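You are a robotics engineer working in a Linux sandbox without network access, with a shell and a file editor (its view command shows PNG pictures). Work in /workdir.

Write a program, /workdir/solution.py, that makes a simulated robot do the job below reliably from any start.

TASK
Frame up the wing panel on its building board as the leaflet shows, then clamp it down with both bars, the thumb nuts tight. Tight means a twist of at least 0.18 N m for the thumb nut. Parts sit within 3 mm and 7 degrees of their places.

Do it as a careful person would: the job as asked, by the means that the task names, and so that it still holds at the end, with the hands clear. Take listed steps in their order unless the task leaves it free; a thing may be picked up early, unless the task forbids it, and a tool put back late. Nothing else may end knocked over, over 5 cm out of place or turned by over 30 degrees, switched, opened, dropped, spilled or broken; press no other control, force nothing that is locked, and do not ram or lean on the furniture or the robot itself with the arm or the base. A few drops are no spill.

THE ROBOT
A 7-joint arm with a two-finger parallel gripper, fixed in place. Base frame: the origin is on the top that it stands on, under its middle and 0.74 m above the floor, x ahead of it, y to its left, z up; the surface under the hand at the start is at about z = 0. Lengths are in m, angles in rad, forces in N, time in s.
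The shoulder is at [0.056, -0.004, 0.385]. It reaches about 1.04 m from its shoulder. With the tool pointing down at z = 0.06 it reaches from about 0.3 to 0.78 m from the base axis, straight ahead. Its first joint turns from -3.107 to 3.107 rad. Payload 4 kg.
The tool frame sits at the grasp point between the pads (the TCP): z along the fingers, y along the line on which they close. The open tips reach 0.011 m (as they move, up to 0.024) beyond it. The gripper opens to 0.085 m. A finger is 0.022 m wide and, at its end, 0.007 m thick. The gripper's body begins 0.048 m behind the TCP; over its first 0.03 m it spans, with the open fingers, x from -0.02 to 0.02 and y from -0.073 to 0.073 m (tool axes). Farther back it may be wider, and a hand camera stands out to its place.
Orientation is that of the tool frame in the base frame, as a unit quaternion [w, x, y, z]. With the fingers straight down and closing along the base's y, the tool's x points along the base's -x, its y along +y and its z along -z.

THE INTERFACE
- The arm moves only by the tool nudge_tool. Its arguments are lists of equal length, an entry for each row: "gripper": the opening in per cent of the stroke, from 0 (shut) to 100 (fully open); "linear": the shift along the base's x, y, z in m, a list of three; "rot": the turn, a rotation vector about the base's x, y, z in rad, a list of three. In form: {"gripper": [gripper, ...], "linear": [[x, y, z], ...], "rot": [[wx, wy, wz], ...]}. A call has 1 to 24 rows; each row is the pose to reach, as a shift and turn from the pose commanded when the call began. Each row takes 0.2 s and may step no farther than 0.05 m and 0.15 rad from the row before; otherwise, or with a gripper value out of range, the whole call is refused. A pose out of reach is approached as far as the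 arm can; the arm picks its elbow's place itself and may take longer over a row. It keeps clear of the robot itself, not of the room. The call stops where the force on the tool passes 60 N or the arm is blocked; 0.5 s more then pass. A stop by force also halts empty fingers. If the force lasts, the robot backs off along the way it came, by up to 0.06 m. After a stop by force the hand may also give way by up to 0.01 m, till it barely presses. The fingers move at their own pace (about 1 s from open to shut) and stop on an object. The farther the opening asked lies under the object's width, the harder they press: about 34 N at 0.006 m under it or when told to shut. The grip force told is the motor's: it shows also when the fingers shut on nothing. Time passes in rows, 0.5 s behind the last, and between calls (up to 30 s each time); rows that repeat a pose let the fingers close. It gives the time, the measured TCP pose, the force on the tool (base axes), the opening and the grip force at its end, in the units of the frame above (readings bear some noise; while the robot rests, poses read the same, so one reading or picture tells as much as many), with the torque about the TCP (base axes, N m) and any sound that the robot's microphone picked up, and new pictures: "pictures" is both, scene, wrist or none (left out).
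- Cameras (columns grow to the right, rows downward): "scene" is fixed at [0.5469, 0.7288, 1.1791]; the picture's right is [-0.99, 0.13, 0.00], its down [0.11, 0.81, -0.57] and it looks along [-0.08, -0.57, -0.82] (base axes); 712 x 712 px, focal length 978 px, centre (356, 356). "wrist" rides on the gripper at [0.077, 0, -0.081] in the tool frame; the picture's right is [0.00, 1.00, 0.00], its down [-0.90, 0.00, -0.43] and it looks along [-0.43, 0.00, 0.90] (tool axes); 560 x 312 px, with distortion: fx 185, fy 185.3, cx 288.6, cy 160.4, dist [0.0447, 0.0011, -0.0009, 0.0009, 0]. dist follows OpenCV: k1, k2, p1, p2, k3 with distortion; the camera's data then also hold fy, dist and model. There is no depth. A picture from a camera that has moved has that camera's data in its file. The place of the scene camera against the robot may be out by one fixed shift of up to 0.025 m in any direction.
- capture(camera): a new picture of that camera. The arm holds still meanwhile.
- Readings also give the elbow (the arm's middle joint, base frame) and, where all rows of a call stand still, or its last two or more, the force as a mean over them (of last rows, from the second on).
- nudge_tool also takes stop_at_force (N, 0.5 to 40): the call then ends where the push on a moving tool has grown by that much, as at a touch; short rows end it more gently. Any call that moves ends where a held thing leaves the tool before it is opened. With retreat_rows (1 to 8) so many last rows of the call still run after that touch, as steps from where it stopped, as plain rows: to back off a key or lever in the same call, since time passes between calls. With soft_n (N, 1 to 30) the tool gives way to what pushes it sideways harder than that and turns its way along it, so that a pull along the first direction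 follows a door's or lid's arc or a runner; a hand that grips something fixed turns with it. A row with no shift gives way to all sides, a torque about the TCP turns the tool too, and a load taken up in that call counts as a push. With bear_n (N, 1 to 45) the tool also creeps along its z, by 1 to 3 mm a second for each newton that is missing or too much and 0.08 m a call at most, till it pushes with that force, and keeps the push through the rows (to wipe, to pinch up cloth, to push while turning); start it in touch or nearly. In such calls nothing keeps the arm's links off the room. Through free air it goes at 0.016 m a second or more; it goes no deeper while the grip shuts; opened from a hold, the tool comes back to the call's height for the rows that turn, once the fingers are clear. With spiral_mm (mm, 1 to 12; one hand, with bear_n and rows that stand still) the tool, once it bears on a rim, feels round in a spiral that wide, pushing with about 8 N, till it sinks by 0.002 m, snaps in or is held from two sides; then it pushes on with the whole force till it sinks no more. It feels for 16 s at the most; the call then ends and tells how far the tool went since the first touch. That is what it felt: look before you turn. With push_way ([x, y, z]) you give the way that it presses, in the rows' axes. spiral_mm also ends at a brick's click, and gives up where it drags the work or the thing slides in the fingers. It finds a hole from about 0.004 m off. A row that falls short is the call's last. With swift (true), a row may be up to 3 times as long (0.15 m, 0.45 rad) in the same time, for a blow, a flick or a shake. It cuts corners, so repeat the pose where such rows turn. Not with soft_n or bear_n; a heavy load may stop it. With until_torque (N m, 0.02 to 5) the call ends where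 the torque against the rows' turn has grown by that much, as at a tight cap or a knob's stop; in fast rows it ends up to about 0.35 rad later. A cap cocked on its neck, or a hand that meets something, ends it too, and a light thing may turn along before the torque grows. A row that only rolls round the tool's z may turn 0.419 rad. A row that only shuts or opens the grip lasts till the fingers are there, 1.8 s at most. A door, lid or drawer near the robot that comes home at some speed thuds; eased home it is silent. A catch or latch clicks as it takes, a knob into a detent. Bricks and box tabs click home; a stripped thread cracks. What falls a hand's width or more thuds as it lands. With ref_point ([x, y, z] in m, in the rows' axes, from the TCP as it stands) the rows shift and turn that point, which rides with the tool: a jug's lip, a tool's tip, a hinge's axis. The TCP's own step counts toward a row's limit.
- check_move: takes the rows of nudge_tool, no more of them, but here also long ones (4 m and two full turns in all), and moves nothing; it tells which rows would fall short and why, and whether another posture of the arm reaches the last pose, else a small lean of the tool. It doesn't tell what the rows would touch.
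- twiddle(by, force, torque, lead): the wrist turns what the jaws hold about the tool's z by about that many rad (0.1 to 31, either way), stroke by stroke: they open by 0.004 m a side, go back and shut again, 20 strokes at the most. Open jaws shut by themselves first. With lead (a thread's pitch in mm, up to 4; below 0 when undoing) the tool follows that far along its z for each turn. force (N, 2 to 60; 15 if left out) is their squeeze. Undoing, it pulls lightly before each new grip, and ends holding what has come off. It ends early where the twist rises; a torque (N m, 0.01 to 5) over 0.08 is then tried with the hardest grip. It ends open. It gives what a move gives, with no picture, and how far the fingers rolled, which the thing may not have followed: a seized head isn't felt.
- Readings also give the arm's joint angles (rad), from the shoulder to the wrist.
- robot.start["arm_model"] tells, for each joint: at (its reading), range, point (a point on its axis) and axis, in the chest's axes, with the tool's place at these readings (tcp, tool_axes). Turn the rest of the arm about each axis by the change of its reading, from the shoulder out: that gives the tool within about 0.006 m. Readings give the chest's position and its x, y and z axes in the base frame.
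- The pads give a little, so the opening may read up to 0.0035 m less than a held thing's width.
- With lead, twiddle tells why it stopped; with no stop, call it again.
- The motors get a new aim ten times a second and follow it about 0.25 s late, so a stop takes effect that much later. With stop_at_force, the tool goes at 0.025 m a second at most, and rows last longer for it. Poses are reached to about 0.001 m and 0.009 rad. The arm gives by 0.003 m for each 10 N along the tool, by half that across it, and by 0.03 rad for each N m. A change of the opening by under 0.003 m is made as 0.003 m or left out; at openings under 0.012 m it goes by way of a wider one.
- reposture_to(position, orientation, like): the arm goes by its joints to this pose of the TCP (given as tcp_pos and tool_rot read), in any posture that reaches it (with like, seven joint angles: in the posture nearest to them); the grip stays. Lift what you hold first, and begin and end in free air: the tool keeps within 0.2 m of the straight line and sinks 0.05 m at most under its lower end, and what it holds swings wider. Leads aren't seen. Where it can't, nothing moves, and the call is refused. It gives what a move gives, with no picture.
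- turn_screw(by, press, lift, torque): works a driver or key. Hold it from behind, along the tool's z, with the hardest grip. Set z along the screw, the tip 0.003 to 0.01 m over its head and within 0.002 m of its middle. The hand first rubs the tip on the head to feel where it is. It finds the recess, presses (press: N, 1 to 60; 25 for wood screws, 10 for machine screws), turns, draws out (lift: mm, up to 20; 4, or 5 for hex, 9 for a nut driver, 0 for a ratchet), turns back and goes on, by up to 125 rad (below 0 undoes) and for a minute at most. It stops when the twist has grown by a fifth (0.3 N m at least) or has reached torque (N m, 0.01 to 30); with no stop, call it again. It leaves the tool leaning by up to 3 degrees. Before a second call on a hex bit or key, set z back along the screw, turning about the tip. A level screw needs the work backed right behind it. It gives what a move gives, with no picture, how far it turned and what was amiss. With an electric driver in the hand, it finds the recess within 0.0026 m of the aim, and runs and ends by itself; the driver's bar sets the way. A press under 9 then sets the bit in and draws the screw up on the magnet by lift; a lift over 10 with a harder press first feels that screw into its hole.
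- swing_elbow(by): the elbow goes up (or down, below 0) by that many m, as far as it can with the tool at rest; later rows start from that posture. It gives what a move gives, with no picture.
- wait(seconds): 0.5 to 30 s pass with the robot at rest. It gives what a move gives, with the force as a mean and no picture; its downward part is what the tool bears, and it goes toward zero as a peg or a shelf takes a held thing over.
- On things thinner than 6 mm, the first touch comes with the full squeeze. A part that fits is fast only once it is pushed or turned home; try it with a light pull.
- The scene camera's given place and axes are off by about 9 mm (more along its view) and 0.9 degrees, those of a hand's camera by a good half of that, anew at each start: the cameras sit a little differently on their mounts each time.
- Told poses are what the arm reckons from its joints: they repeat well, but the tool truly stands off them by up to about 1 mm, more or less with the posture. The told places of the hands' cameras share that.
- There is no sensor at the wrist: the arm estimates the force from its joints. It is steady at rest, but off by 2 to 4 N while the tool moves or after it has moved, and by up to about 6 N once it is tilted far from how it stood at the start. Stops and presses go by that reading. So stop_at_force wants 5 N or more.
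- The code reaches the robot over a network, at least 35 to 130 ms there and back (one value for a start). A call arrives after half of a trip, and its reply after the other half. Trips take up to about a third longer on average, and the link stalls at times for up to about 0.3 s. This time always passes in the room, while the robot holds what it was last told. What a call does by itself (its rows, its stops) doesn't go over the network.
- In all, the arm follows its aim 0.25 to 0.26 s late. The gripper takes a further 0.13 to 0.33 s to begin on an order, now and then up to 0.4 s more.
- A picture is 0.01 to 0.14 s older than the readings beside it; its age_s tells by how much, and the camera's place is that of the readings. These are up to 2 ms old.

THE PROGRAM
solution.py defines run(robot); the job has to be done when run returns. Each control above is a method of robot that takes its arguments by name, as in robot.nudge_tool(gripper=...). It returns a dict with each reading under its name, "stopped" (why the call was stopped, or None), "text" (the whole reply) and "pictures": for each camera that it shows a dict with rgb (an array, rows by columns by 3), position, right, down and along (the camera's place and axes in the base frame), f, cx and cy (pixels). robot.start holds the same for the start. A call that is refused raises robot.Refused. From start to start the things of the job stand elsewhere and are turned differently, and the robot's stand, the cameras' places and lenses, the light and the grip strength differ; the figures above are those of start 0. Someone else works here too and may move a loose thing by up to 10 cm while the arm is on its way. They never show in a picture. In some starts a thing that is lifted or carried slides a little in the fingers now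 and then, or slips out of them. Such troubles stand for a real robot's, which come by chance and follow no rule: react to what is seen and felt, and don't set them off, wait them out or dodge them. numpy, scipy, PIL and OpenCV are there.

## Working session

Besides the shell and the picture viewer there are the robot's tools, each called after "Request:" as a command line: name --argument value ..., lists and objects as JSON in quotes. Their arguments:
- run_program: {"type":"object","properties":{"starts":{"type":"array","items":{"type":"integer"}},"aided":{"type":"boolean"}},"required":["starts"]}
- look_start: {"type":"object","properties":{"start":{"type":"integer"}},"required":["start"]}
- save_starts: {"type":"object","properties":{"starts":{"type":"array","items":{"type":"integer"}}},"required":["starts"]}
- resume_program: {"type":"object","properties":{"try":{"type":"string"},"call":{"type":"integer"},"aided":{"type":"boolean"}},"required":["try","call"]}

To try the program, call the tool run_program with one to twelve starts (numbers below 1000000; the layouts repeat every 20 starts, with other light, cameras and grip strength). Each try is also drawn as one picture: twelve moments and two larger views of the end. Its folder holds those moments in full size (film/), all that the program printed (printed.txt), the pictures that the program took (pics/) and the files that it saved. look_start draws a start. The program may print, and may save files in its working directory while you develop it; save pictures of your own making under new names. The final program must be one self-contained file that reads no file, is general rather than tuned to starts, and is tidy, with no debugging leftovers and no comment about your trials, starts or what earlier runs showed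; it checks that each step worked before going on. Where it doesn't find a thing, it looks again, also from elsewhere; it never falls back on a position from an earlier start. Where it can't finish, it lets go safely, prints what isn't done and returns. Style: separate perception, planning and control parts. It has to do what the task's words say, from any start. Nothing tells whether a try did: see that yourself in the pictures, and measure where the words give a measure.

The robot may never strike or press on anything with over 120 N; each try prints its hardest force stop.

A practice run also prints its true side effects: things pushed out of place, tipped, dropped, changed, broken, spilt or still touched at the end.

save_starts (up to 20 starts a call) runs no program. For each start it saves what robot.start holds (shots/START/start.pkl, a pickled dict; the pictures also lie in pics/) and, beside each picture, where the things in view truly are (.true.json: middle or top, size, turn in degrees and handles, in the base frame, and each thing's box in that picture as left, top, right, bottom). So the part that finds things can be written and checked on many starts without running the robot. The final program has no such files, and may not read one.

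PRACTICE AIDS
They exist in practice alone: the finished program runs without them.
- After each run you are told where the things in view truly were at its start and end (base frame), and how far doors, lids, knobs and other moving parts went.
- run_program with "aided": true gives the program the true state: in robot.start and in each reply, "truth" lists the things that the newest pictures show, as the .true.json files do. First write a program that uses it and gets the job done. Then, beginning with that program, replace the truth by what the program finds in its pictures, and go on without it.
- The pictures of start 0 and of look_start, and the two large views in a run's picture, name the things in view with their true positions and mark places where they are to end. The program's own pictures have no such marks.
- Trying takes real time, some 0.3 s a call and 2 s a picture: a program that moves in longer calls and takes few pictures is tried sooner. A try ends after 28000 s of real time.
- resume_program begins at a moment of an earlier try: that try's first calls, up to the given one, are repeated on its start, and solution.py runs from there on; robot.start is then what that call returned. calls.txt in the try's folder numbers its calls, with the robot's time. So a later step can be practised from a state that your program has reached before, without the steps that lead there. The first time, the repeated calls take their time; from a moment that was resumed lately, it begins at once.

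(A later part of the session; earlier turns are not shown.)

```bash
cd /workdir; cat src/g_builder.py; cat dev/m2.py; cat dev/d4.py; cat dev/d3.py; cat dev/d1.py
```

```text
class Builder:
    """Puts the parts in their seats, one by one."""

    HOVER = 24 * MM
    ATTEMPTS = 20
    # Where to aim, across and along a part, each time that it does not go in.
    PROBES = np.array([(0, 0), (0, 1.5), (0, -1.5), (1, 0), (-1, 0), (0, 0), (1.5, 1), (-1.5, -1),
                       (-1.5, 1), (1.5, -1), (0, 3), (0, -3)]) * MM
    TIP_SLIDE, RIB_SLIDE = 6.5 * MM, 8.5 * MM
    # Rolls and heights from which to let a part tumble.
    TUMBLES = [(roll * DEG, height * MM) for height in (18, 32) for roll in (50, -50)]
    THREAD, PITCH, TORQUE = 6.5 * MM, 1.0, 0.3

    def __init__(self, robot):
        self.arm = Arm(robot)
        self.lookout = Lookout(self.arm)
        self.seated = []
        self.tumbles = itertools.cycle(self.TUMBLES)

    def build(self, seats):
        for seat in seats:
            self.install(seat)

    def choose(self, seat):
        """The loose part of the seat's kind to go on with.

        One that lies on the frame comes first, then one that stands ready. Of those that block one
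        another, the fallen one is dealt with.
        """
        lookout = self.lookout
        loose = [p for p in lookout.parts if p.kind is seat.kind and p not in self.seated]
        if not loose:
            loose = [lookout.search(seat, lookout.parts)]
            lookout.parts += loose

        def rank(part):
            clutter = Clutter(self.arm.space.racks, lookout.others(part))
            has_room = clutter.has_room(part, EXACT)
            return (not is_over_board(part.middle), not has_room, has_room != (part.pose[2, 2] > 0.95),
                    norm(part.middle - seat.middle))

        return min(loose, key=rank)

    def install(self, seat):
        probes = itertools.cycle(self.PROBES)
        between_combs = POST_STATIONS[0] <= round(seat.middle[0] / MM) <= POST_STATIONS[1]
        put_in = (self.screw_on if seat.kind is NUT else
                  self.slot_in if between_combs else self.start_in)
        for _ in range(self.ATTEMPTS):
            part = self.choose(seat)
            try:
                try:
                    put_in(part, seat, probes)
                except NoGrasp:
                    self.rearrange(part)
            except Setback:
                self.let_go()
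            self.lookout.locate(part)
            if misfit(part, seat) < 1:
                part.pose = seat.pose
                self.seated.append(part)
                return
        raise Trouble(f"the {seat.kind.name} would not go home")

    def withdraw(self, opening):
        """Opens the fingers and lifts them clear."""
        self.arm.set_opening(opening)
        self.arm.rise_to(Workspace.TRAVEL_HEIGHT)

    def let_go(self):
        """Sets down whatever the fingers still hold, and lifts them clear."""
        arm = self.arm
        for _ in range(3):
            with contextlib.suppress(Setback):
                if arm.is_holding:
                    arm.touch(raised(arm.tool, tip_reach(0) - arm.tool[2, 3]), 8)
                self.withdraw(arm.width + 7 * MM if arm.is_holding else arm.opening)
                return

    def pick(self, part, stance, goals, leeway):
        """Takes up a part so that it can go to one of the goals; gives the grip and that goal."""
        arm, lookout, kind = self.arm, self.lookout, part.kind
        grasp, goal = arm.space.grasp(part, stance, lookout.others(part), goals, leeway)
        arm.straighten()
        arm.opening = round(grasp.bite.opening, 3)
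        arm.travel(grasp.pick @ pose(-0.03 * Z))
        part.balks += 1
        spread = np.r_[[2 * MM] * 2, 0.3 * MM, [0.2 * DEG] * 2, 2 * MM / max(kind.length, 0.1)]
        spread[kind.along] /= 20 if kind.is_long else 1
        fit = fit_part(part, [lookout.view()], lookout.others(part), spread, 
                       axes=part.stance.turn[:3, :3])
        if fit.support < 0.5 or fit.matches < 10:
            raise Setback("the part is not where it was")
        pick = fit.part.pose @ inv(part.pose) @ grasp.pick
        part.pose = fit.part.pose
        arm.settle_at(pick @ pose(-0.02 * Z))
        if arm.touch(pick) > 2 * MM:
            raise Setback("the fingers met something on the way")
        if stance.height < 4 * MM:
            arm.bottom_out(5 * MM)
        arm.set_opening(0)
        slip = apply(inv(pick), arm.tool[:3, 3])
        if stance is not part.stance and arm.width > stance.width + 2 * MM:
            arm.follow([raised(arm.tool, 8 * MM)], step=3 * MM, settle=3)
        if not arm.is_holding or stance is kind.upright and not -4.5 * MM < arm.width - stance.width < 2 * MM:
            arm.follow([pick], step=3 * MM)
            self.withdraw(round(grasp.bite.opening, 3))
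            raise Setback("the fingers did not shut on the part")
        part.balks = 0
        return grasp.grip @ pose((slip[0], 0, slip[2])), goal

    def held(self, part, grip):
        """The grip, with any slide or turn between the pads that the camera shows."""
        arm, kind = self.arm, part.kind
        view, others = self.lookout.view(), self.lookout.others(part)
        spread = np.r_[0.1 * MM + 3 * MM * kind.axis, [0.02 * DEG] * 3]
        if kind is NUT:
            spread[kind.across] = 3 * MM
        if kind is TIP_BLOCK:
            spread[[kind.across, 5]] = 0.4 * MM, 1.5 * DEG
        fits = [fit_part(Part(kind, arm.tool @ inv(grip) @ pose(slide * kind.axis)), [view], others,
                         spread, (9, 5, 2.5)) for slide in (0, -5 * MM, 5 * MM)]
        fit = max(fits, key=lambda fit: worth_of(fit) + 0.03 * (fit is fits[0]))
        return inv(fit.part.pose) @ arm.tool if fit.matches >= 10 else grip

    @contextlib.contextmanager
    def holding(self, part, goals):
        """Takes a part to just over one of the goals; gives the tool's pose for that goal.

        A short part is first looked at in the fingers. When the block ends, the part is let go.
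        """
        arm, kind = self.arm, part.kind
        grip, goal = self.pick(part, kind.upright, goals, EXACT)
        try:
            if not kind.is_long:
                arm.travel(arm.space.unfolded(showing(Part(kind, goal), grip)), Part(kind, inv(grip)))
                grip = self.held(part, grip)
            else:
                arm.travel(raised(goal @ grip, self.HOVER), Part(kind, inv(grip)))
            if not arm.is_holding:
                raise Setback("the fingers are empty")
            yield goal @ grip
        finally:
            part.pose = arm.tool @ inv(grip)
        self.withdraw(kind.width + 7 * MM)
        if misfit(part, Part(kind, goal)) < 1.5:
            part.pose = goal

    def lower(self, tool, probes, perch, depth=0.0):
        """Lowers the held part, and tries here and there while it perches so high up."""
        arm = self.arm
        along = direction(heading_and_tilt(tool)[0])
        for across_by, along_by in itertools.islice(probes, 5):
            aim = pose(across_by * np.cross(Z, along) + along_by * along) @ tool
            arm.rise_to(aim[2, 3] + self.HOVER - MM, step=8 * MM)
            arm.settle_at(raised(aim, self.HOVER))
            arm.touch(raised(aim, -depth), 12)
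            if arm.tool[2, 3] < aim[2, 3] + perch:
                return

    def slot_in(self, part, seat, probes):
        """Lowers a strip, a rib or a bar to the bottom of its slots, or over its posts."""
        with self.holding(part, [seat.pose @ twin for twin in part.kind.symmetries]) as tool:
            self.lower(tool, probes, (3.5 if part.kind.is_long else 6) * MM, 2 * MM)

    def start_in(self, part, seat, probes):
        """Starts a part in its slots and lets it slide home.

        This is for parts outside the combs, where any pressure would lever the spars out.
        """
        slide = self.TIP_SLIDE if part.kind is TIP_BLOCK else self.RIB_SLIDE
        with self.holding(part, [raised(seat.pose, slide)]) as tool:
            self.lower(tool, [next(probes) / 2], 0)
        part.pose = seat.pose

    def screw_on(self, part, seat, probes):
        """Slips a nut over its stud, down to where the thread takes, and tightens it."""
        start = raised(seat.pose, self.THREAD)
        if norm((part.middle - seat.middle)[:2]) > 3 * MM or part.middle[2] > start[2, 3] + 3 * MM:
            goals = [start @ pose(turn=angle * Z) for angle in np.arange(0, 360, 30) * DEG]
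            with self.holding(part, goals) as tool:
                self.lower(tool, probes, 4 * MM)
        if self.tighten(seat):
            part.pose = seat.pose

    def tighten(self, seat):
        """Turns a nut down until the torque is there twice running; tells whether it got there."""
        arm, opening = self.arm, NUT.width + 9 * MM
        heading = heading_of(seat.middle - arm.space.shoulder)
        tool = seat.pose @ grip_on(NUT.upright, 0 * Z, heading, 0)
        arm.opening = opening
        arm.travel(raised(tool, self.HOVER))
        stops = []
        while stops[-2:] != [True, True] and len(stops) < 8 and arm.width > NUT.width / 2:
            arm.settle_at(tool)
            stops.append(arm.twiddle(by=15, lead=self.PITCH, torque=self.TORQUE,
                                     force=40 if any(stops) else 15))
        self.withdraw(opening)
        return stops[-2:] == [True, True]

    def rearrange(self, part):
        """Brings a part that has fallen badly a step nearer to standing upright in the open."""
        kind, stance = part.kind, part.stance
        if stance is kind.upright:
            ways = []
        elif kind.height > kind.width and stance.width > stance.height:
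            ways = [self.prop]
        else:
            ways = [self.topple if stance.width > 3 * stance.height else self.tumble]
        for way in (self.stand_up, *ways, self.lay_out):
            with contextlib.suppress(NoGrasp):
                return way(part)
        return self.drag(part)

    def berths(self, part, stance, roll=0.0, drop=0.0):
        """Poses for a part in a stance at bare spots; rolled further, and higher up, if asked."""
        kind = part.kind
        rest = pose((stance.height / 2 + drop) * Z, roll * kind.axis) @ inv(stance.turn)
        return [spot @ pose(turn=(kind.along * np.pi / 2 + yaw) * Z) @ rest
                for spot in self.lookout.clearings(part) for yaw in (0, np.pi)]

    @contextlib.contextmanager
    def carrying(self, part, grip):
        """Gives the held part as a load, and notes where the hand has it when the block ends."""
        try:
            yield Part(part.kind, inv(grip))
        finally:
            part.pose = self.arm.tool @ inv(grip)

    def set_down(self, part, grip, goal, squares=True):
        """Puts the held part down at a goal; the fingers may shut once more to stand it square."""
        arm = self.arm
        with self.carrying(part, grip) as load:
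            arm.travel(raised(goal @ grip, self.HOVER), load)
            arm.touch(raised(goal @ grip, -8 * MM), 8)
        part.pose, opening = goal, arm.width + (9 if arm.is_holding else 40) * MM
        if squares:
            arm.set_opening(opening)
            arm.set_opening(0)
        self.withdraw(opening)

    def stand_up(self, part):
        """Takes a part by its proper sides, however awkwardly, and stands it on a bare spot."""
        upright = part.kind.upright
        self.set_down(part, *self.pick(part, upright, self.berths(part, upright), LOOSE))

    def shift(self, part, goals):
        """Takes a part as it lies, and lays it the same way up at one of the goals."""
        leeway = RIB_NOSE if part.kind in RIBS and part.stance.width > part.stance.height else LOOSE
        self.set_down(part, *self.pick(part, part.stance, goals, leeway), squares=False)

    def lay_out(self, part):
        self.shift(part, self.berths(part, part.stance))

    def prop(self, part):
        self.shift(part, self.arm.space.props(part, self.lookout.others(part)))

    def tumble(self, part):
        """Lets a stubby part, or one on edge, fall over onto another side at a bare spot."""
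        stance, (roll, drop) = part.stance, next(self.tumbles)
        if stance.height > stance.width:
            roll, drop = 40 * DEG * np.sign(turn_of(stance.turn) @ part.kind.axis), 12 * MM
        grip, goal = self.pick(part, stance, self.berths(part, stance, roll, drop), LOOSE)
        with self.carrying(part, grip) as load:
            self.arm.travel(raised(goal @ grip, self.HOVER), load)
            self.arm.follow([goal @ grip], step=8 * MM)
        self.withdraw(self.arm.width + 16 * MM)
        part.pose = moved_to(goal, np.r_[goal[:2, 3], stance.height / 2])

    def topple(self, part):
        """Turns a flat part a quarter over, by letting it tip on the lower pad of a raised hand.

        If it cannot be taken squarely and in balance, it is first just laid on a bare spot.
        """
        arm, kind, stance = self.arm, part.kind, part.stance
        grip, goal = self.pick(part, stance, self.berths(part, stance), LOOSE)
        tool = goal @ grip
        if (tool[2, 2] > -0.99 or abs(arm.width - stance.width) > 1.5 * MM
                or abs((grip[:3, 3] - kind.balance) @ kind.axis) > 7 * MM):
            return self.set_down(part, grip, goal, squares=False)
        side = 1 if grip[2, 1] > 0 else -1
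        down, sloping = arm.space.ramp(side, np.arctan2(stance.height, stance.width) + 9 * DEG)
        with self.carrying(part, grip) as load:
            arm.travel(down, load)
            arm.travel(sloping)
            arm.set_opening(max(np.hypot(stance.width, stance.height) + 5 * MM, 14 * MM))
            arm.set_opening(0)
            arm.travel(down)
        turned = pose(turn=np.pi / 2 * unit(np.cross(side * tool[:3, 1], Z))) @ goal
        goal = moved_to(turned, np.r_[goal[:2, 3], stance.width / 2])
        return self.set_down(part, inv(goal) @ tool, goal)

    def drag(self, part):
        """Slides a part along under the fingertips, to where there is room to take it."""
        arm = self.arm
        drags = arm.space.drags(part, self.lookout.others(part))
        if not drags:
            raise Trouble(f"the {part.kind.name} is stuck where the fingers cannot get at it")
        tool, shift = drags[part.balks // 2 % len(drags)]
        part.balks += 1
        arm.opening = 0.0
        arm.travel(raised(tool, self.HOVER))
        arm.touch(raised(tool, -MM), 8)
        arm.follow([pose(shift) @ arm.tool], step=3 * MM, bear_n=6)
        part.pose = pose(shift) @ part.pose
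        self.withdraw(0)

# ---------------- dev ----------------
import re, pickle, os, sys, time, traceback
def _f(x): return '%.1f'%x
np.set_printoptions(formatter={'float':_f},linewidth=200)
LOG=open('log.txt','w'); SHOTS=[]; STATE={}
def say(*a):
    with np.printoptions(formatter={'float':_f},linewidth=200): print(*a,file=LOG,flush=True)
NAMES={'trailing edge':'trailing edge strip','leading edge':'leading edge strip','tip block':'wing tip block'}
def truth_of(part,reading):
    t=reading.get('truth')
    if not t: return None
    t=t['things'] if isinstance(t,dict) else t
    TB=STATE['TB']; L=[(apply(inv(TB),x['centre']),x['yaw']-np.degrees(heading_of(TB[:3,0])),x['tilt']) for x in t if x['name']==NAMES.get(part.kind.name,part.kind.name)]
    return min(L,key=lambda x:norm(x[0]-part.middle)) if L else None
def vs(part,at=None):
    at=part.pose if at is None else at
    t=truth_of(Part(part.kind,at),STATE.get('cap',{}))
    if t is None or part.kind in(BAR,NUT) and 0: return ''
    return 'true-est [%.1f %.1f %.1f] yaw %.1f tilt %.1f'%(*(t[0]-at[:3,3])*1000,(t[1]-np.degrees(heading_of(at[:3,0]))+90)%180-90,t[2])
def tw(m): 
    t=twist_of(m); return np.r_[t[:3]*1000,np.degrees(t[3:])]
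def wrap(cls,name,after):
    f=getattr(cls,name) if cls else globals()[name]
    def g(*a,**k):
        r=f(*a,**k); after(r,*a,**k); return r
    setattr(cls,name,g) if cls else globals().__setitem__(name,g)
def brief(r): return ' | '.join(l for l in r['text'].split(chr(10)) if not re.match('(time_s|tool_rot|joint|elbow|chest|grasp_f|truth|truly)',l))[:600]
class Spy:
    def __init__(s,r): s.r=r; s.start=r.start; s.Refused=r.Refused; s.n=0
    def __getattr__(s,n):
        def f(**k):
            r=getattr(s.r,n)(**k); s.n+=1; STATE['n']=s.n
            if n=='capture': STATE['cap']=r
            elif r['stopped'] and 'stop_at_force' not in k or n in('twiddle','reposture_to'): say('   !',n,r['stopped'],brief(r) if n=='twiddle' else '')
            return r
        return f
def spy(B):
    def shot(r,*a,**k): SHOTS.append((STATE.get('tag'),tuple(r),STATE['cap'].get('truth'),[(p.kind.name,p.pose) for p in B.lookout.parts]))
    wrap(Arm,'shoot',shot)
    def fitted(r,guess,views,*a,**k):
        who=sys._getframe(2).f_code.co_name
        if who not in('survey','identify','<listcomp>','rest_fit','best_guess','table_fit','refit','held') and sys._getframe(3).f_code.co_name!='survey': say('   fit',who,'#%d'%(len(SHOTS)-1),'%.2f %d'%(r.support,r.matches),tw(inv(guess.pose)@r.part.pose),vs(r.part))
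    def fitted2(r,g): say('   fit locate','#%d'%(len(SHOTS)-1),'%.2f %d'%(r.support,r.matches),tw(r.part.pose),'stance',[s is r.part.stance for s in g.kind.stances].index(True),vs(r.part))
    wrap(None,'fit_part',fitted); wrap(None,'refit',lambda r,g,*a: (fitted2(r,g)))
    wrap(Arm,'touch',lambda r,a,goal,*x,**k: say('   touch',(a.tool-goal)[:3,3]*1000,np.array(a.reading['force']),'stop' if a.reading['stopped'] else '','call',STATE['n']))
    wrap(Arm,'settle_at',lambda r,a,goal: say('   settled',tw(pose(-goal[:3,3])@a.tool@inv(goal)@pose(goal[:3,3]))))
    wrap(Workspace,'grasp',lambda r,s,p,*a,**k: say('   grasp',p.middle*1000,None if r[0] is None else np.r_[r[0].grip[:3,3]*1000,np.degrees(heading_and_tilt(r[0].pick)[0]),np.degrees(heading_and_tilt(r[0].pick)[1][:2]),r[0].bite.opening*1000,r[0].bite.cost]))
    wrap(None,'misfit',lambda r,p,s: sys._getframe(2).f_code.co_name=='holding' or say('   misfit %.1f x'%(r*3),tw(inv(s.pose)@p.pose),'| seat',vs(p,s.pose)))
    wrap(Lookout,'search',lambda r,*a: say('   SEARCH',tw(r.pose)))
    wrap(Arm,'set_opening',lambda r,a,o: o==0 and say('   shut %.1f'%(a.width*1000)))
    wrap(Lookout,'clearings',lambda r,*a: say('   CLEARING',r[0][:2,3]*1000,len(r)))
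    wrap(Workspace,'drags',lambda r,w,p,o: say('   DRAG balks',p.balks,*[(x[0][:3,3]*1000,x[1][:2]*1000) for x in r]))
    wrap(Arm,'travel',lambda r,a,g,*x: g[2,3]>0.24 and g[2,2]>0 and (say('   ramp joints',np.degrees(a.joints),'t',a.reading['time_s'])))
    wrap(Builder,'held',lambda r,b,p,g: say('   held #%d'%(len(SHOTS)-1),tw(g@inv(r)),vs(p,b.arm.tool@inv(r))))
    for n in ('stand_up','prop','tumble','topple','drag','lay_out'):
        def ann(n,f):
            def g(b,p): 
                k=len(SHOTS)
                try: return f(b,p)
                except NoGrasp: k=None; raise
                finally: k is None or say('   WAY',n)
            return g
        setattr(Builder,n,ann(n,getattr(Builder,n)))
    ini=Setback.__init__
    def dropped(s,*a): ini(s,*a); say('   DROPPED',*a,'call',STATE.get('n'))
    Setback.__init__=dropped
    f=Builder.install
    def install(s,seat):
        i=SEATS.index(seat); STATE['tag']=i; dump(B,'state%d.pkl'%i); say(i,seat.kind.name,'call',STATE.get('n'),'t',s.arm.reading['time_s']); f(s,seat)
    Builder.install=install
def dump(B,name):
    c=B.arm.calibration
    pickle.dump(dict(cal={k:v for k,v in c.__dict__.items() if k!='chain'},leaflet=B.arm.space.leaflet,home=STATE.get('home'),parts=[(p.kind.name,p.pose,p in B.seated) for p in B.lookout.parts],aim=B.arm.aim,opening=B.arm.opening,start={k:v for k,v in STATE['start'].items() if k not in('pictures','truth')},TB=STATE['TB'],n=STATE.get('n')),open(name,'wb'))
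def restore(B,name):
    d=pickle.load(open(name,'rb')); K={s.kind.name:s.kind for s in SEATS}; a=B.arm
    a.chain=Chain(d['start']); a.calibration=Calibration(a.chain,None); a.calibration.__dict__.update(d['cal']); a.space=Workspace(a.chain,a.calibration.board,d['leaflet'])
    a.aim,a.opening=d['aim'],d['opening']; STATE.update(TB=d['TB'],start=d['start'])
    B.arm.opening=round(B.arm.width,3)
    for n,p,s in d['parts']:
        B.lookout.parts.append(Part(K[n],p)); B.seated+=[B.lookout.parts[-1]]*s
    STATE['home']=d['home']; a.space.racks=racks_under([Part(K[n],p) for n,p in d['home']])
    S=pickle.load(open(os.path.dirname(name)+'/shots.pkl','rb'))
    S=[s for s in S if s[0] is None]; SHOTS.extend(S)
    B.lookout.table_views=[View(Shot(*s[1]),a.calibration) for s in S if s[1][0]=='wrist'][:27]
def run(robot):
    robot=Spy(robot); B=Builder(robot); spy(B); STATE['start']=robot.start; first=0
    try:
        num=int(re.search(r'start(\d+)',os.getcwd()).group(1))
        if RESUME: run_,name,first=RESUME[num]; restore(B,'/workdir/runs/%s_start%d/state%s.pkl'%(run_,num,name))
        else:
            B.lookout.survey(); sys.path.insert(0,'/workdir/dev'); import cal
            STATE['TB']=cal.Wof(num%20)@pose([0.0042,-0.1731,0]) if robot.start.get('truth') else B.arm.calibration.board
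            STATE['home']=[(p.kind.name,p.pose) for p in B.lookout.parts]
            say('found',len(B.lookout.parts),'leaflet',np.array(B.arm.space.leaflet)*1000,'board',tw(inv(STATE['TB'])@B.arm.calibration.board))
        DEV(B,first)
    except Exception as e:
        say(''.join(traceback.format_tb(e.__traceback__)[-4:]),repr(e)); print('FAILED at',STATE.get('tag'),repr(e))
    finally:
        pickle.dump(SHOTS,open('shots.pkl','wb'))
        if B.arm.space: STATE.setdefault('TB',np.eye(4)); dump(B,'stateend.pkl')
RESUME=None
def DEV(B,first):
    num=int(re.search(r'start(\d+)',os.getcwd()).group(1)); a=B.arm; L=B.lookout
    kinds={0:[WING_RIB]*4,1:[LEADING_EDGE],2:[STRINGER],3:[REAR_SPAR,ROOT_RIB,WING_RIB],4:[NUT],5:[WING_RIB]*4,6:[ROOT_RIB,ROOT_RIB,WING_RIB],7:[LEADING_EDGE],17:[MAIN_SPAR,WING_RIB,WING_RIB]}[num]
    nx=B.tumbles
    class T:
        def __next__(s): v=next(nx); say('   TUMBLE %.0f %.0f'%(v[0]/DEG,v[1]*1000)); return v
    B.tumbles=T()
    if num==7: [next(nx) for i in range(8)]
    for k,kind in enumerate(kinds):
        STATE['tag']=k; say(k,kind.name,'call',STATE.get('n'),'t',a.reading['time_s'])
        try:
            part=[p for p in L.parts if p.kind is kind and p not in B.seated][0]; B.seated.append(part); home=part.pose
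            tumbler=len(kinds)==1; done=0
            for attempt in range(16 if tumbler else 8):
                try:
                    if part.stance is kind.upright:
                        if done and not tumbler: break
                        roll=(50 if (k+attempt)%2 else -50)*DEG
                        grip,goal=B.pick(part,kind.upright,B.berths(part,kind.upright,roll,0.02),LOOSE); done=1
                        a.travel(goal@grip,Part(kind,inv(grip))); B.withdraw(kind.width+0.02); part.pose=moved_to(goal,np.r_[goal[:2,3],0.005])
                    else: B.rearrange(part)
                except Setback: B.let_go()
                L.locate(part)
            say('   END',part.stance is kind.upright)
            if part.stance is kind.upright and not tumbler:
                with B.holding(part,[home@t for t in kind.symmetries]) as tool: B.lower(tool,itertools.cycle(B.PROBES),0.0035,0.001)
                L.locate(part); say('   HOME',tw(inv(home)@part.pose))
        except (Trouble,a.robot.Refused) as e:
            say(''.join(traceback.format_tb(e.__traceback__)[-3:]),'GAVEUP',repr(e)); print('GAVE UP',STATE['tag'],repr(e)); B.withdraw(0.04)
RESUME=None
def sabotage(B,p):
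    rng=np.random.default_rng(int(re.search(r'(\d+)_start(\d+)',os.getcwd()).group(1))*1000+int(re.search(r'start(\d+)',os.getcwd()).group(1)))
    f=Arm.travel; done=set()
    def travel(a,goal,load=None):
        if load is not None and STATE['tag'] not in done:
            done.add(STATE['tag'])
            if rng.random()<p[load.kind.name]:
                route=a.space.route(a.tool,goal,a.opening,a.joints[-1],load)
                k=int(rng.integers(2,len(route)-1)); say('   SABOTAGE',k,'of',len(route),route[k][:3,3]*1000)
                if k>2: a.follow(route[:k-2])
                a.opening=load.kind.width+0.012; a.follow(route[k-2:k+1]); raise Dropped('sabotage')
        f(a,goal,load)
    Arm.travel=travel
def DEV(B,first):
    sabotage(B,{'main spar':.35,'rear spar':.35,'trailing edge':.35,'root rib':.2,'wing rib':.12,'leading edge':.5,'top stringer':.5,'tip block':.4,'bar':.25,'thumb nut':.3})
    for seat in SEATS[first:]:
        try: B.install(seat)
        except (Trouble,B.arm.robot.Refused) as e:
            say(''.join(traceback.format_tb(e.__traceback__)[-3:]),'GAVEUP',repr(e)); print('GAVE UP',STATE['tag'],repr(e)); dump(B,'statefail%d.pkl'%STATE['tag'])
            if STATE['tag']<3: return
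            B.withdraw(0.04)
RESUME=None
def DEV(B,first): B.build(SEATS[first:])
```

```bash
cd /workdir; sed -n 1,330p src/c_perception.py
```

```text
# ======================================================================================
# Perception
# ======================================================================================

# A picture with the readings beside it: the tool's told pose, the joint angles and the opening.
Shot = namedtuple("Shot", "camera picture tool joints opening")


def told_camera(picture):
    return pose_from_axes(picture["position"], [picture[key] for key in ("right", "down", "along")])


def project(picture, camera, points):
    """The pixels of points, and which of them are within the picture."""
    local = (points - camera[:3, 3]) @ camera[:3, :3]
    x, y = np.moveaxis(local[..., :2] / np.maximum(local[..., 2:], 1e-3), -1, 0)
    k1, k2, p1, p2, k3 = picture.get("dist", np.zeros(5))
    r2 = np.minimum(x * x + y * y, 9.0)
    radial = 1 + r2 * (k1 + r2 * (k2 + r2 * k3))
    column = picture["cx"] + picture["f"] * (x * radial + 2 * p1 * x * y + p2 * (r2 + 2 * x * x))
    row = picture["cy"] + picture.get("fy", picture["f"]) * (
        y * radial + p1 * (r2 + 2 * y * y) + 2 * p2 * x * y)
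    height, width = picture["rgb"].shape[:2]
    within = (local[..., 2] > 0.02) & (column > 3) & (column < width - 4)
    return np.stack([column, row], axis=-1), within & (row > 3) & (row < height - 4)


def sample(image, pixels):
    return ndimage.map_coordinates(image, [pixels[..., 1], pixels[..., 0]], order=1, mode="nearest")


def ground_grid(middle, half_size, step):
    xs, ys = (centre + np.arange(-half, half, step) for centre, half in zip(middle, half_size))
    return np.stack(np.broadcast_arrays(xs[None, :], ys[:, None], 0.0), axis=-1)


def rectify(image, pixels):
    return cv2.remap(image, pixels.astype(np.float32), None, cv2.INTER_LINEAR)


def peaks(profiles, offsets):
    """The place and height of each profile's top, and whether that lies clear of the ends."""
    rows = np.arange(len(profiles))
    best = profiles.argmax(axis=1)
    inner = np.clip(best, 1, len(offsets) - 2)
    before, top, after = (profiles[rows, inner + k] for k in (-1, 0, 1))
    shift = np.clip(0.5 * (before - after) / (before - 2 * top + after - 1e-12), -1, 1)
    return offsets[inner] + shift * (offsets[1] - offsets[0]), top, best == inner


def jacobian(function):
    """The derivative of a function of a small twist."""
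    here = function(np.zeros(6))
    return np.stack([(function(1e-6 * axis) - here) / 1e-6 for axis in np.eye(6)], axis=-1)


def robust_step(slopes, misses, scale, noise, prior_miss, prior_spread):
    """The step that best removes the misses, with outliers discounted, and its information."""
    step = np.zeros(slopes.shape[1])
    for _ in range(8):
        weights = 1 / (1 + ((misses - slopes @ step) / scale) ** 2) ** 2 / noise ** 2
        information = slopes.T @ (slopes * weights[:, None]) + np.diag(prior_spread ** -2.0)
        step = np.linalg.solve(information,
                               slopes.T @ (weights * misses) + prior_miss / prior_spread ** 2)
    return step, information


class Plan:
    """Finds the building board in a picture by what is printed on it."""

    Sighting = namedtuple("Sighting", "camera information matches")
    STEP = 3 * MM

    def __init__(self):
        marks = [(x, y, 1, 0, width) for x, width in RIB_LINES for y in range(-47, 48, 4)
                 if all(abs(y - line) > 4 for line, _ in SPAN_LINES)]
        marks += [(x, y, 0, 1, width) for y, width in SPAN_LINES for x in range(-183, 152, 4)
                  if abs(x - RIB_STATIONS).min() > 5 and min(abs(x - s) for s in POST_STATIONS) > 8]
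        marks = np.array(marks, float)
        self.points = np.insert(marks[:, :2], 2, BOARD_TOP, axis=1) * MM
        self.across = np.insert(marks[:, 2:4], 2, 0, axis=1)
        self.half_widths = marks[:, 4] * MM / 2
        self.template, self.template_corner = self._draw()

    def _draw(self):
        """The board from above, as warmth and lightness."""
        corner = np.array([BOARD_X[0], BOARD_Y[0]]) - 9
        image = np.zeros((BOARD_Y[1] + 9 - corner[1], BOARD_X[1] + 9 - corner[0], 2), np.float32)

        def fill(xs, ys, look):
            (left, top), (right, bottom) = np.round(np.c_[xs, ys] - corner).astype(int)
            image[top:bottom, left:right] = look

        image[:] = -0.05, 0.55
        fill(BOARD_X, BOARD_Y, (0.45, 0.55))
        inset = np.array([BOARD_RIM, -BOARD_RIM])
        fill(BOARD_X + inset, BOARD_Y + inset, (0, 1))
        for y, width in SPAN_LINES:
            fill((-197, 157), (y - width / 2, y + width / 2), (-0.13, 0.85))
        for x, width in RIB_LINES:
            fill((x - width / 2, x + width / 2), (-51, 51), (0.4 if x < -130 else -0.3, 0.45))
        for block in JIG_BLOCKS:
            low, high = block.corners.min(axis=0) / MM, block.corners.max(axis=0) / MM
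            fill((low[0], high[0]), (low[1], high[1]), (-0.35, 0.6))
        shrink = MM / self.STEP
        small = cv2.resize(image, None, fx=shrink, fy=shrink, interpolation=cv2.INTER_AREA)
        return self._sharpened(small), (corner + 0.5 / shrink) * MM

    @staticmethod
    def _sharpened(image):
        band = cv2.GaussianBlur(image, (0, 0), 1.0) - cv2.GaussianBlur(image, (0, 0), 5.0)
        return band * np.float32([1, 0.25])

    def _guesses(self, picture, camera, middle, radius, yaws, lifts):
        """The best matching camera poses, for a board turned by any of the yaws."""
        rgb = cv2.GaussianBlur(picture["rgb"].astype(np.float32), (0, 0), 0.8)
        light = rgb.mean(axis=2)
        looks = np.dstack([(rgb[..., 0] - rgb[..., 2]) / (rgb[..., 0] + rgb[..., 2] + 40),
                           light / np.percentile(light, 98)]).astype(np.float32)
        grid = ground_grid((0, 0), (radius + 0.23, radius + 0.11), self.STEP) + BOARD_TOP * MM * Z
        guesses = []
        for yaw, lift in itertools.product(yaws, lifts):
            frame = pose((*middle, lift), yaw * Z)
            pixels, _ = project(picture, inv(frame) @ camera, grid)
            scores = cv2.matchTemplate(self._sharpened(rectify(looks, pixels)), self.template,
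                                       cv2.TM_CCORR)
            _, score, _, (column, row) = cv2.minMaxLoc(scores)
            board = frame @ pose((*(grid[row, column, :2] - self.template_corner), 0))
            guesses.append((score, inv(board) @ camera))
        return [guess for _, guess in sorted(guesses, key=lambda entry: -entry[0])[:4]]

    def _measure(self, picture, camera, reach):
        """Which marks are seen, where, and the picture's direction across each."""
        red = picture["rgb"][..., 0] / np.float32(255)
        along = np.cross(self.across, Z)
        pixels, within = project(picture, camera, self.points)
        zoom = norm(project(picture, camera, self.points + MM * self.across)[0] - pixels, axis=1)
        offsets = np.linspace(-reach, reach, 41)

        def shade(place):
            line = self.points[:, None] + self.across[:, None] * (place[:, None] + offsets)[..., None]
            return sum(sample(red, project(picture, camera, line + k * MM * along[:, None])[0])
                       for k in (-1.2, 0, 1.2)) / 3

        margin = np.maximum(0.6, 0.8 / np.maximum(zoom, 0.2)) * MM
        sides = np.array([shade(side * (self.half_widths + margin))
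                          - shade(side * (self.half_widths - margin)) for side in (1, -1)])
        depth = ndimage.gaussian_filter1d(sides.sum(axis=0), 0.4 * MM / np.ptp(offsets[:2]), axis=1)
        place, _, clear = peaks(depth, offsets)
        weak, strong = np.sort(sides[:, np.arange(len(depth)), depth.argmax(axis=1)], axis=0)
        seen = within & clear & (zoom > 0.4) & (weak > 0.03) & (weak > 0.55 * strong)
        found = (self.points + self.across * place[:, None])[seen]
        pixels = project(picture, camera, found)[0]
        tangents = unit(project(picture, camera, found + MM * along[seen])[0] - pixels)
        return seen, pixels, tangents[:, ::-1] * (1, -1)

    def refine(self, picture, camera, reaches=(7, 4, 2, 1.5, 1.5)):
        """The camera's pose that puts the plan's lines on the picture's, or None."""
        for reach in reaches:
            seen, pixels, normals = self._measure(picture, camera, reach * MM)
            if seen.sum() < 60:
                return None

            def places(twist):
                shown = project(picture, camera @ twisted(twist), self.points[seen])[0]
                return ((shown - pixels) * normals).sum(axis=1)

            slopes, misses = jacobian(places), -places(np.zeros(6))
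            step, information = robust_step(slopes, misses, 0.4 * reach, 0.4, np.zeros(6),
                                            np.full(6, 0.03))
            camera = camera @ twisted(step)
        good = np.abs(misses - slopes @ step) < 0.4
        if min((good & (self.across[seen, axis] > 0)).sum() for axis in (0, 1)) < 35:
            return None
        return self.Sighting(camera, information, good.sum())

    def search(self, picture, camera, middle, radius, yaws, lifts=(0,)):
        """The best sighting of a board within a radius of the middle, or None."""
        sightings = [self.refine(picture, guess)
                     for guess in self._guesses(picture, camera, middle, radius, yaws, lifts)]
        return max(filter(None, sightings), key=lambda sighting: sighting.matches, default=None)

    @staticmethod
    def paper_colour(sightings):
        """The colour of bare paper in pairs of a shot and a sighting."""
        spots = np.array([(x, y, BOARD_TOP) for x in RIB_STATIONS[:-1] + 19
                          for y in (-40, -11, 14, 40) if x not in POST_STATIONS]) * MM
        colours = []
        for shot, seen in sightings:
            pixels, within = project(shot.picture, seen.camera, spots)
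            columns, rows = pixels[within].round().astype(int).T
            colours.extend(shot.picture["rgb"][rows, columns].astype(float))
        colours = np.array([colour for colour in colours if colour.min() > 0.75 * colour.max() > 60])
        unclipped = colours[colours.max(axis=1) < 250]
        colours = unclipped if len(unclipped) >= 8 else colours
        return np.median(colours / colours[:, 1:2], axis=0) * np.median(colours[:, 1])


class Calibration:
    """Where the board stands, how the hand's camera sits, and how far the joints read off."""

    # Spreads of the camera's mount, of the board's pose and of the joints' offsets.
    SPREAD = np.r_[[0.007] * 3, [0.01] * 3, 0.03, 0.03, 0.0005, 0.0003, 0.0003, 0.05, [0.0015] * 7]
    SIGHTING_FLOOR = np.diag(np.r_[[0.0001] * 3, [0.0003] * 3] ** 2)

    def __init__(self, chain, board):
        self.chain, self.board = chain, board
        self.mount, self.offsets = np.eye(4), np.zeros(7)
        self.scene_camera = None
        self.white = {}

    def from_told(self, joints):
        """Takes told poses at about these joint angles to the board frame."""
        tool, slopes = self.chain.forward(joints)
        error = slopes @ self.offsets
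        return inv(self.board) @ pose(tool[:3, 3] + error[:3], error[3:]) @ pose(-tool[:3, 3])

    def camera(self, shot):
        if shot.camera == "scene":
            return self.scene_camera
        return self.from_told(shot.joints) @ told_camera(shot.picture) @ self.mount

    def fit(self, sightings):
        """Fits itself to pairs of a wrist shot and a sighting; gives each pair's miss."""
        level = pose((*self.board[:2, 3], 0), heading_of(self.board[:3, 0]) * Z)
        weights = [np.linalg.cholesky(inv(inv(seen.information) + self.SIGHTING_FLOOR)).T
                   for _, seen in sightings]

        def misses(scaled):
            values = scaled * self.SPREAD
            self.mount, self.offsets = twisted(values[:6]), values[12:]
            self.board = level @ twisted(values[6:12])
            return [twist_of(inv(seen.camera) @ self.camera(shot)) for shot, seen in sightings]

        def residuals(scaled):
            return np.concatenate([w @ miss for w, miss in zip(weights, misses(scaled))] + [scaled])

        best = least_squares(residuals, np.zeros(len(self.SPREAD)), diff_step=None).x
        best = least_squares(residuals, best, loss="soft_l1", f_scale=2.0).x
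        return norm(np.array(misses(best))[:, :3], axis=1)


class View:
    """A calibrated picture, with the paints that make the parts stand out from their ground."""

    def __init__(self, shot, calibration):
        self.picture, self.camera = shot.picture, calibration.camera(shot)
        self.eye = self.camera[:3, 3]
        self.tool = calibration.from_told(shot.joints) @ shot.tool
        self.rgb = cv2.GaussianBlur(shot.picture["rgb"].astype(np.float32), (0, 0), 0.5)
        self.rgb /= calibration.white[shot.camera]
        red, green, blue = np.moveaxis(self.rgb, -1, 0)
        rival = np.maximum(red, blue)
        self.paints = {"warm": (red - blue) / (red + blue + 0.4),
                       "green": 1.5 * (green - rival) / (green + rival + 0.4)}
        hand = finger_prisms(round(shot.opening, 3)) + finger_prisms(0) * (shot.opening < 5 * MM)
        self.hand = Solids(placed(hand, self.tool))
        self.hand_mask = self.mask(placed(hand, self.tool), 2)

    def project(self, points):
        return project(self.picture, self.camera, points)

    def without(self, image, solids):
        """An image of this view, blank (NaN) where it shows the hand or the solids."""
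        return np.where(self.hand_mask | self.mask(solids, 2), np.float32(np.nan), image)

    def mask(self, solids, grow):
        """The pixels that placed prisms cover, widened by some pixels."""
        covered = np.zeros(self.rgb.shape[:2], np.uint8)
        shares = np.linspace(0, 1, 9)[:, None, None]
        for prism, at in solids:
            starts, ends = (apply(at, [edge[k] for edge in prism.edges]) for k in (0, 1))
            points = starts + shares * (ends - starts)
            ahead = (points - self.eye) @ self.camera[:3, 2] > 0.01
            pixels = np.clip(self.project(points)[0], -2000, 2000).round().astype(np.int32)
            pieces = [pixels[k:k + 2][ahead[k:k + 2]] for k in range(8)]
            if np.ptp(prism.corners, axis=0).max() < 0.15:
                pieces = [pixels[ahead]]
            for piece in pieces:
                if len(piece) > 2:
                    cv2.fillConvexPoly(covered, cv2.convexHull(piece), 1)
        return cv2.dilate(covered, np.ones((2 * grow + 1,) * 2, np.uint8)) > 0



class Surroundings:
    """What may hide a part in a picture, or stand behind it in the same paint."""

    def __init__(self, parts, paint):
        self.alike = Solids(BROWN_PATCHES + solids_of(p for p in parts if p.kind.paint == paint))
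        self.hiding = Solids(BOARD + solids_of(parts))


class Outline:
    """The points of a part's silhouette that a view shows against a plain ground."""

    LEAST_CONTRAST = 0.035

    def __init__(self, view, part, surroundings):
        kind, self.view, self.paint = part.kind, view, view.paints[part.kind.paint]
        rays = kind.points - apply(inv(part.pose), view.eye)
        rim = ((kind.faces * rays).sum(axis=1) < 0) != ((kind.other_faces * rays).sum(axis=1) < 0)
        outward = unit(np.cross(rays, kind.tangents))
        outward *= np.sign((outward * (kind.faces + kind.other_faces)).sum(axis=1))[:, None]
        rim &= view.project(apply(part.pose, kind.points))[1]
        points, outward = kind.points[rim], outward[rim]
        pixel = norm(rays[rim], axis=1, keepdims=True) / view.picture["f"]
        inner, outer = (apply(part.pose, points + k * pixel * outward) - view.eye for k in (-1, 2))
        plain = np.isinf(Solids(part.solids).entry(view.eye, outer).min(axis=0))
        plain &= np.isinf(surroundings.alike.entry(view.eye, outer, 0.7 * MM).min(axis=0))
        for solids, ray in itertools.product((surroundings.hiding, view.hand), (inner, outer)):
            plain &= solids.entry(view.eye, ray, 0.5 * MM).min(axis=0) > 0.985
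        self.points, self.outward = points[plain], outward[plain]
        self.tangents = kind.tangents[rim][plain]

    def measure(self, at, reach):
        """How many pixels out each edge lies, whether it shows, and its motion with the part."""
        here, along, out = (self.view.project(apply(at, self.points + 0.2 * MM * way))[0]
                            for way in (0, self.tangents, self.outward))
        normals = unit(along - here)[:, ::-1] * (1, -1)
        zoom = ((out - here) * normals).sum(axis=1, keepdims=True) / (0.2 * MM)
        normals *= np.sign(zoom)
        offsets = np.arange(-reach - 1, reach + 1.1, 0.5)
        profiles = sample(self.paint, here[:, None] + offsets[:, None] * normals[:, None])
        drops, offsets = profiles[:, :-4] - profiles[:, 4:], offsets[2:-2]
        places, contrast, clear = peaks(drops * (1 - 0.3 * (offsets / reach) ** 2), offsets)
        for _ in range(2):
            places += self._off_middle(here + places[:, None] * normals, normals)
        slopes = np.abs(zoom) * np.hstack([self.outward, np.cross(self.points, self.outward)])
        return places, clear & (contrast > self.LEAST_CONTRAST), slopes
```

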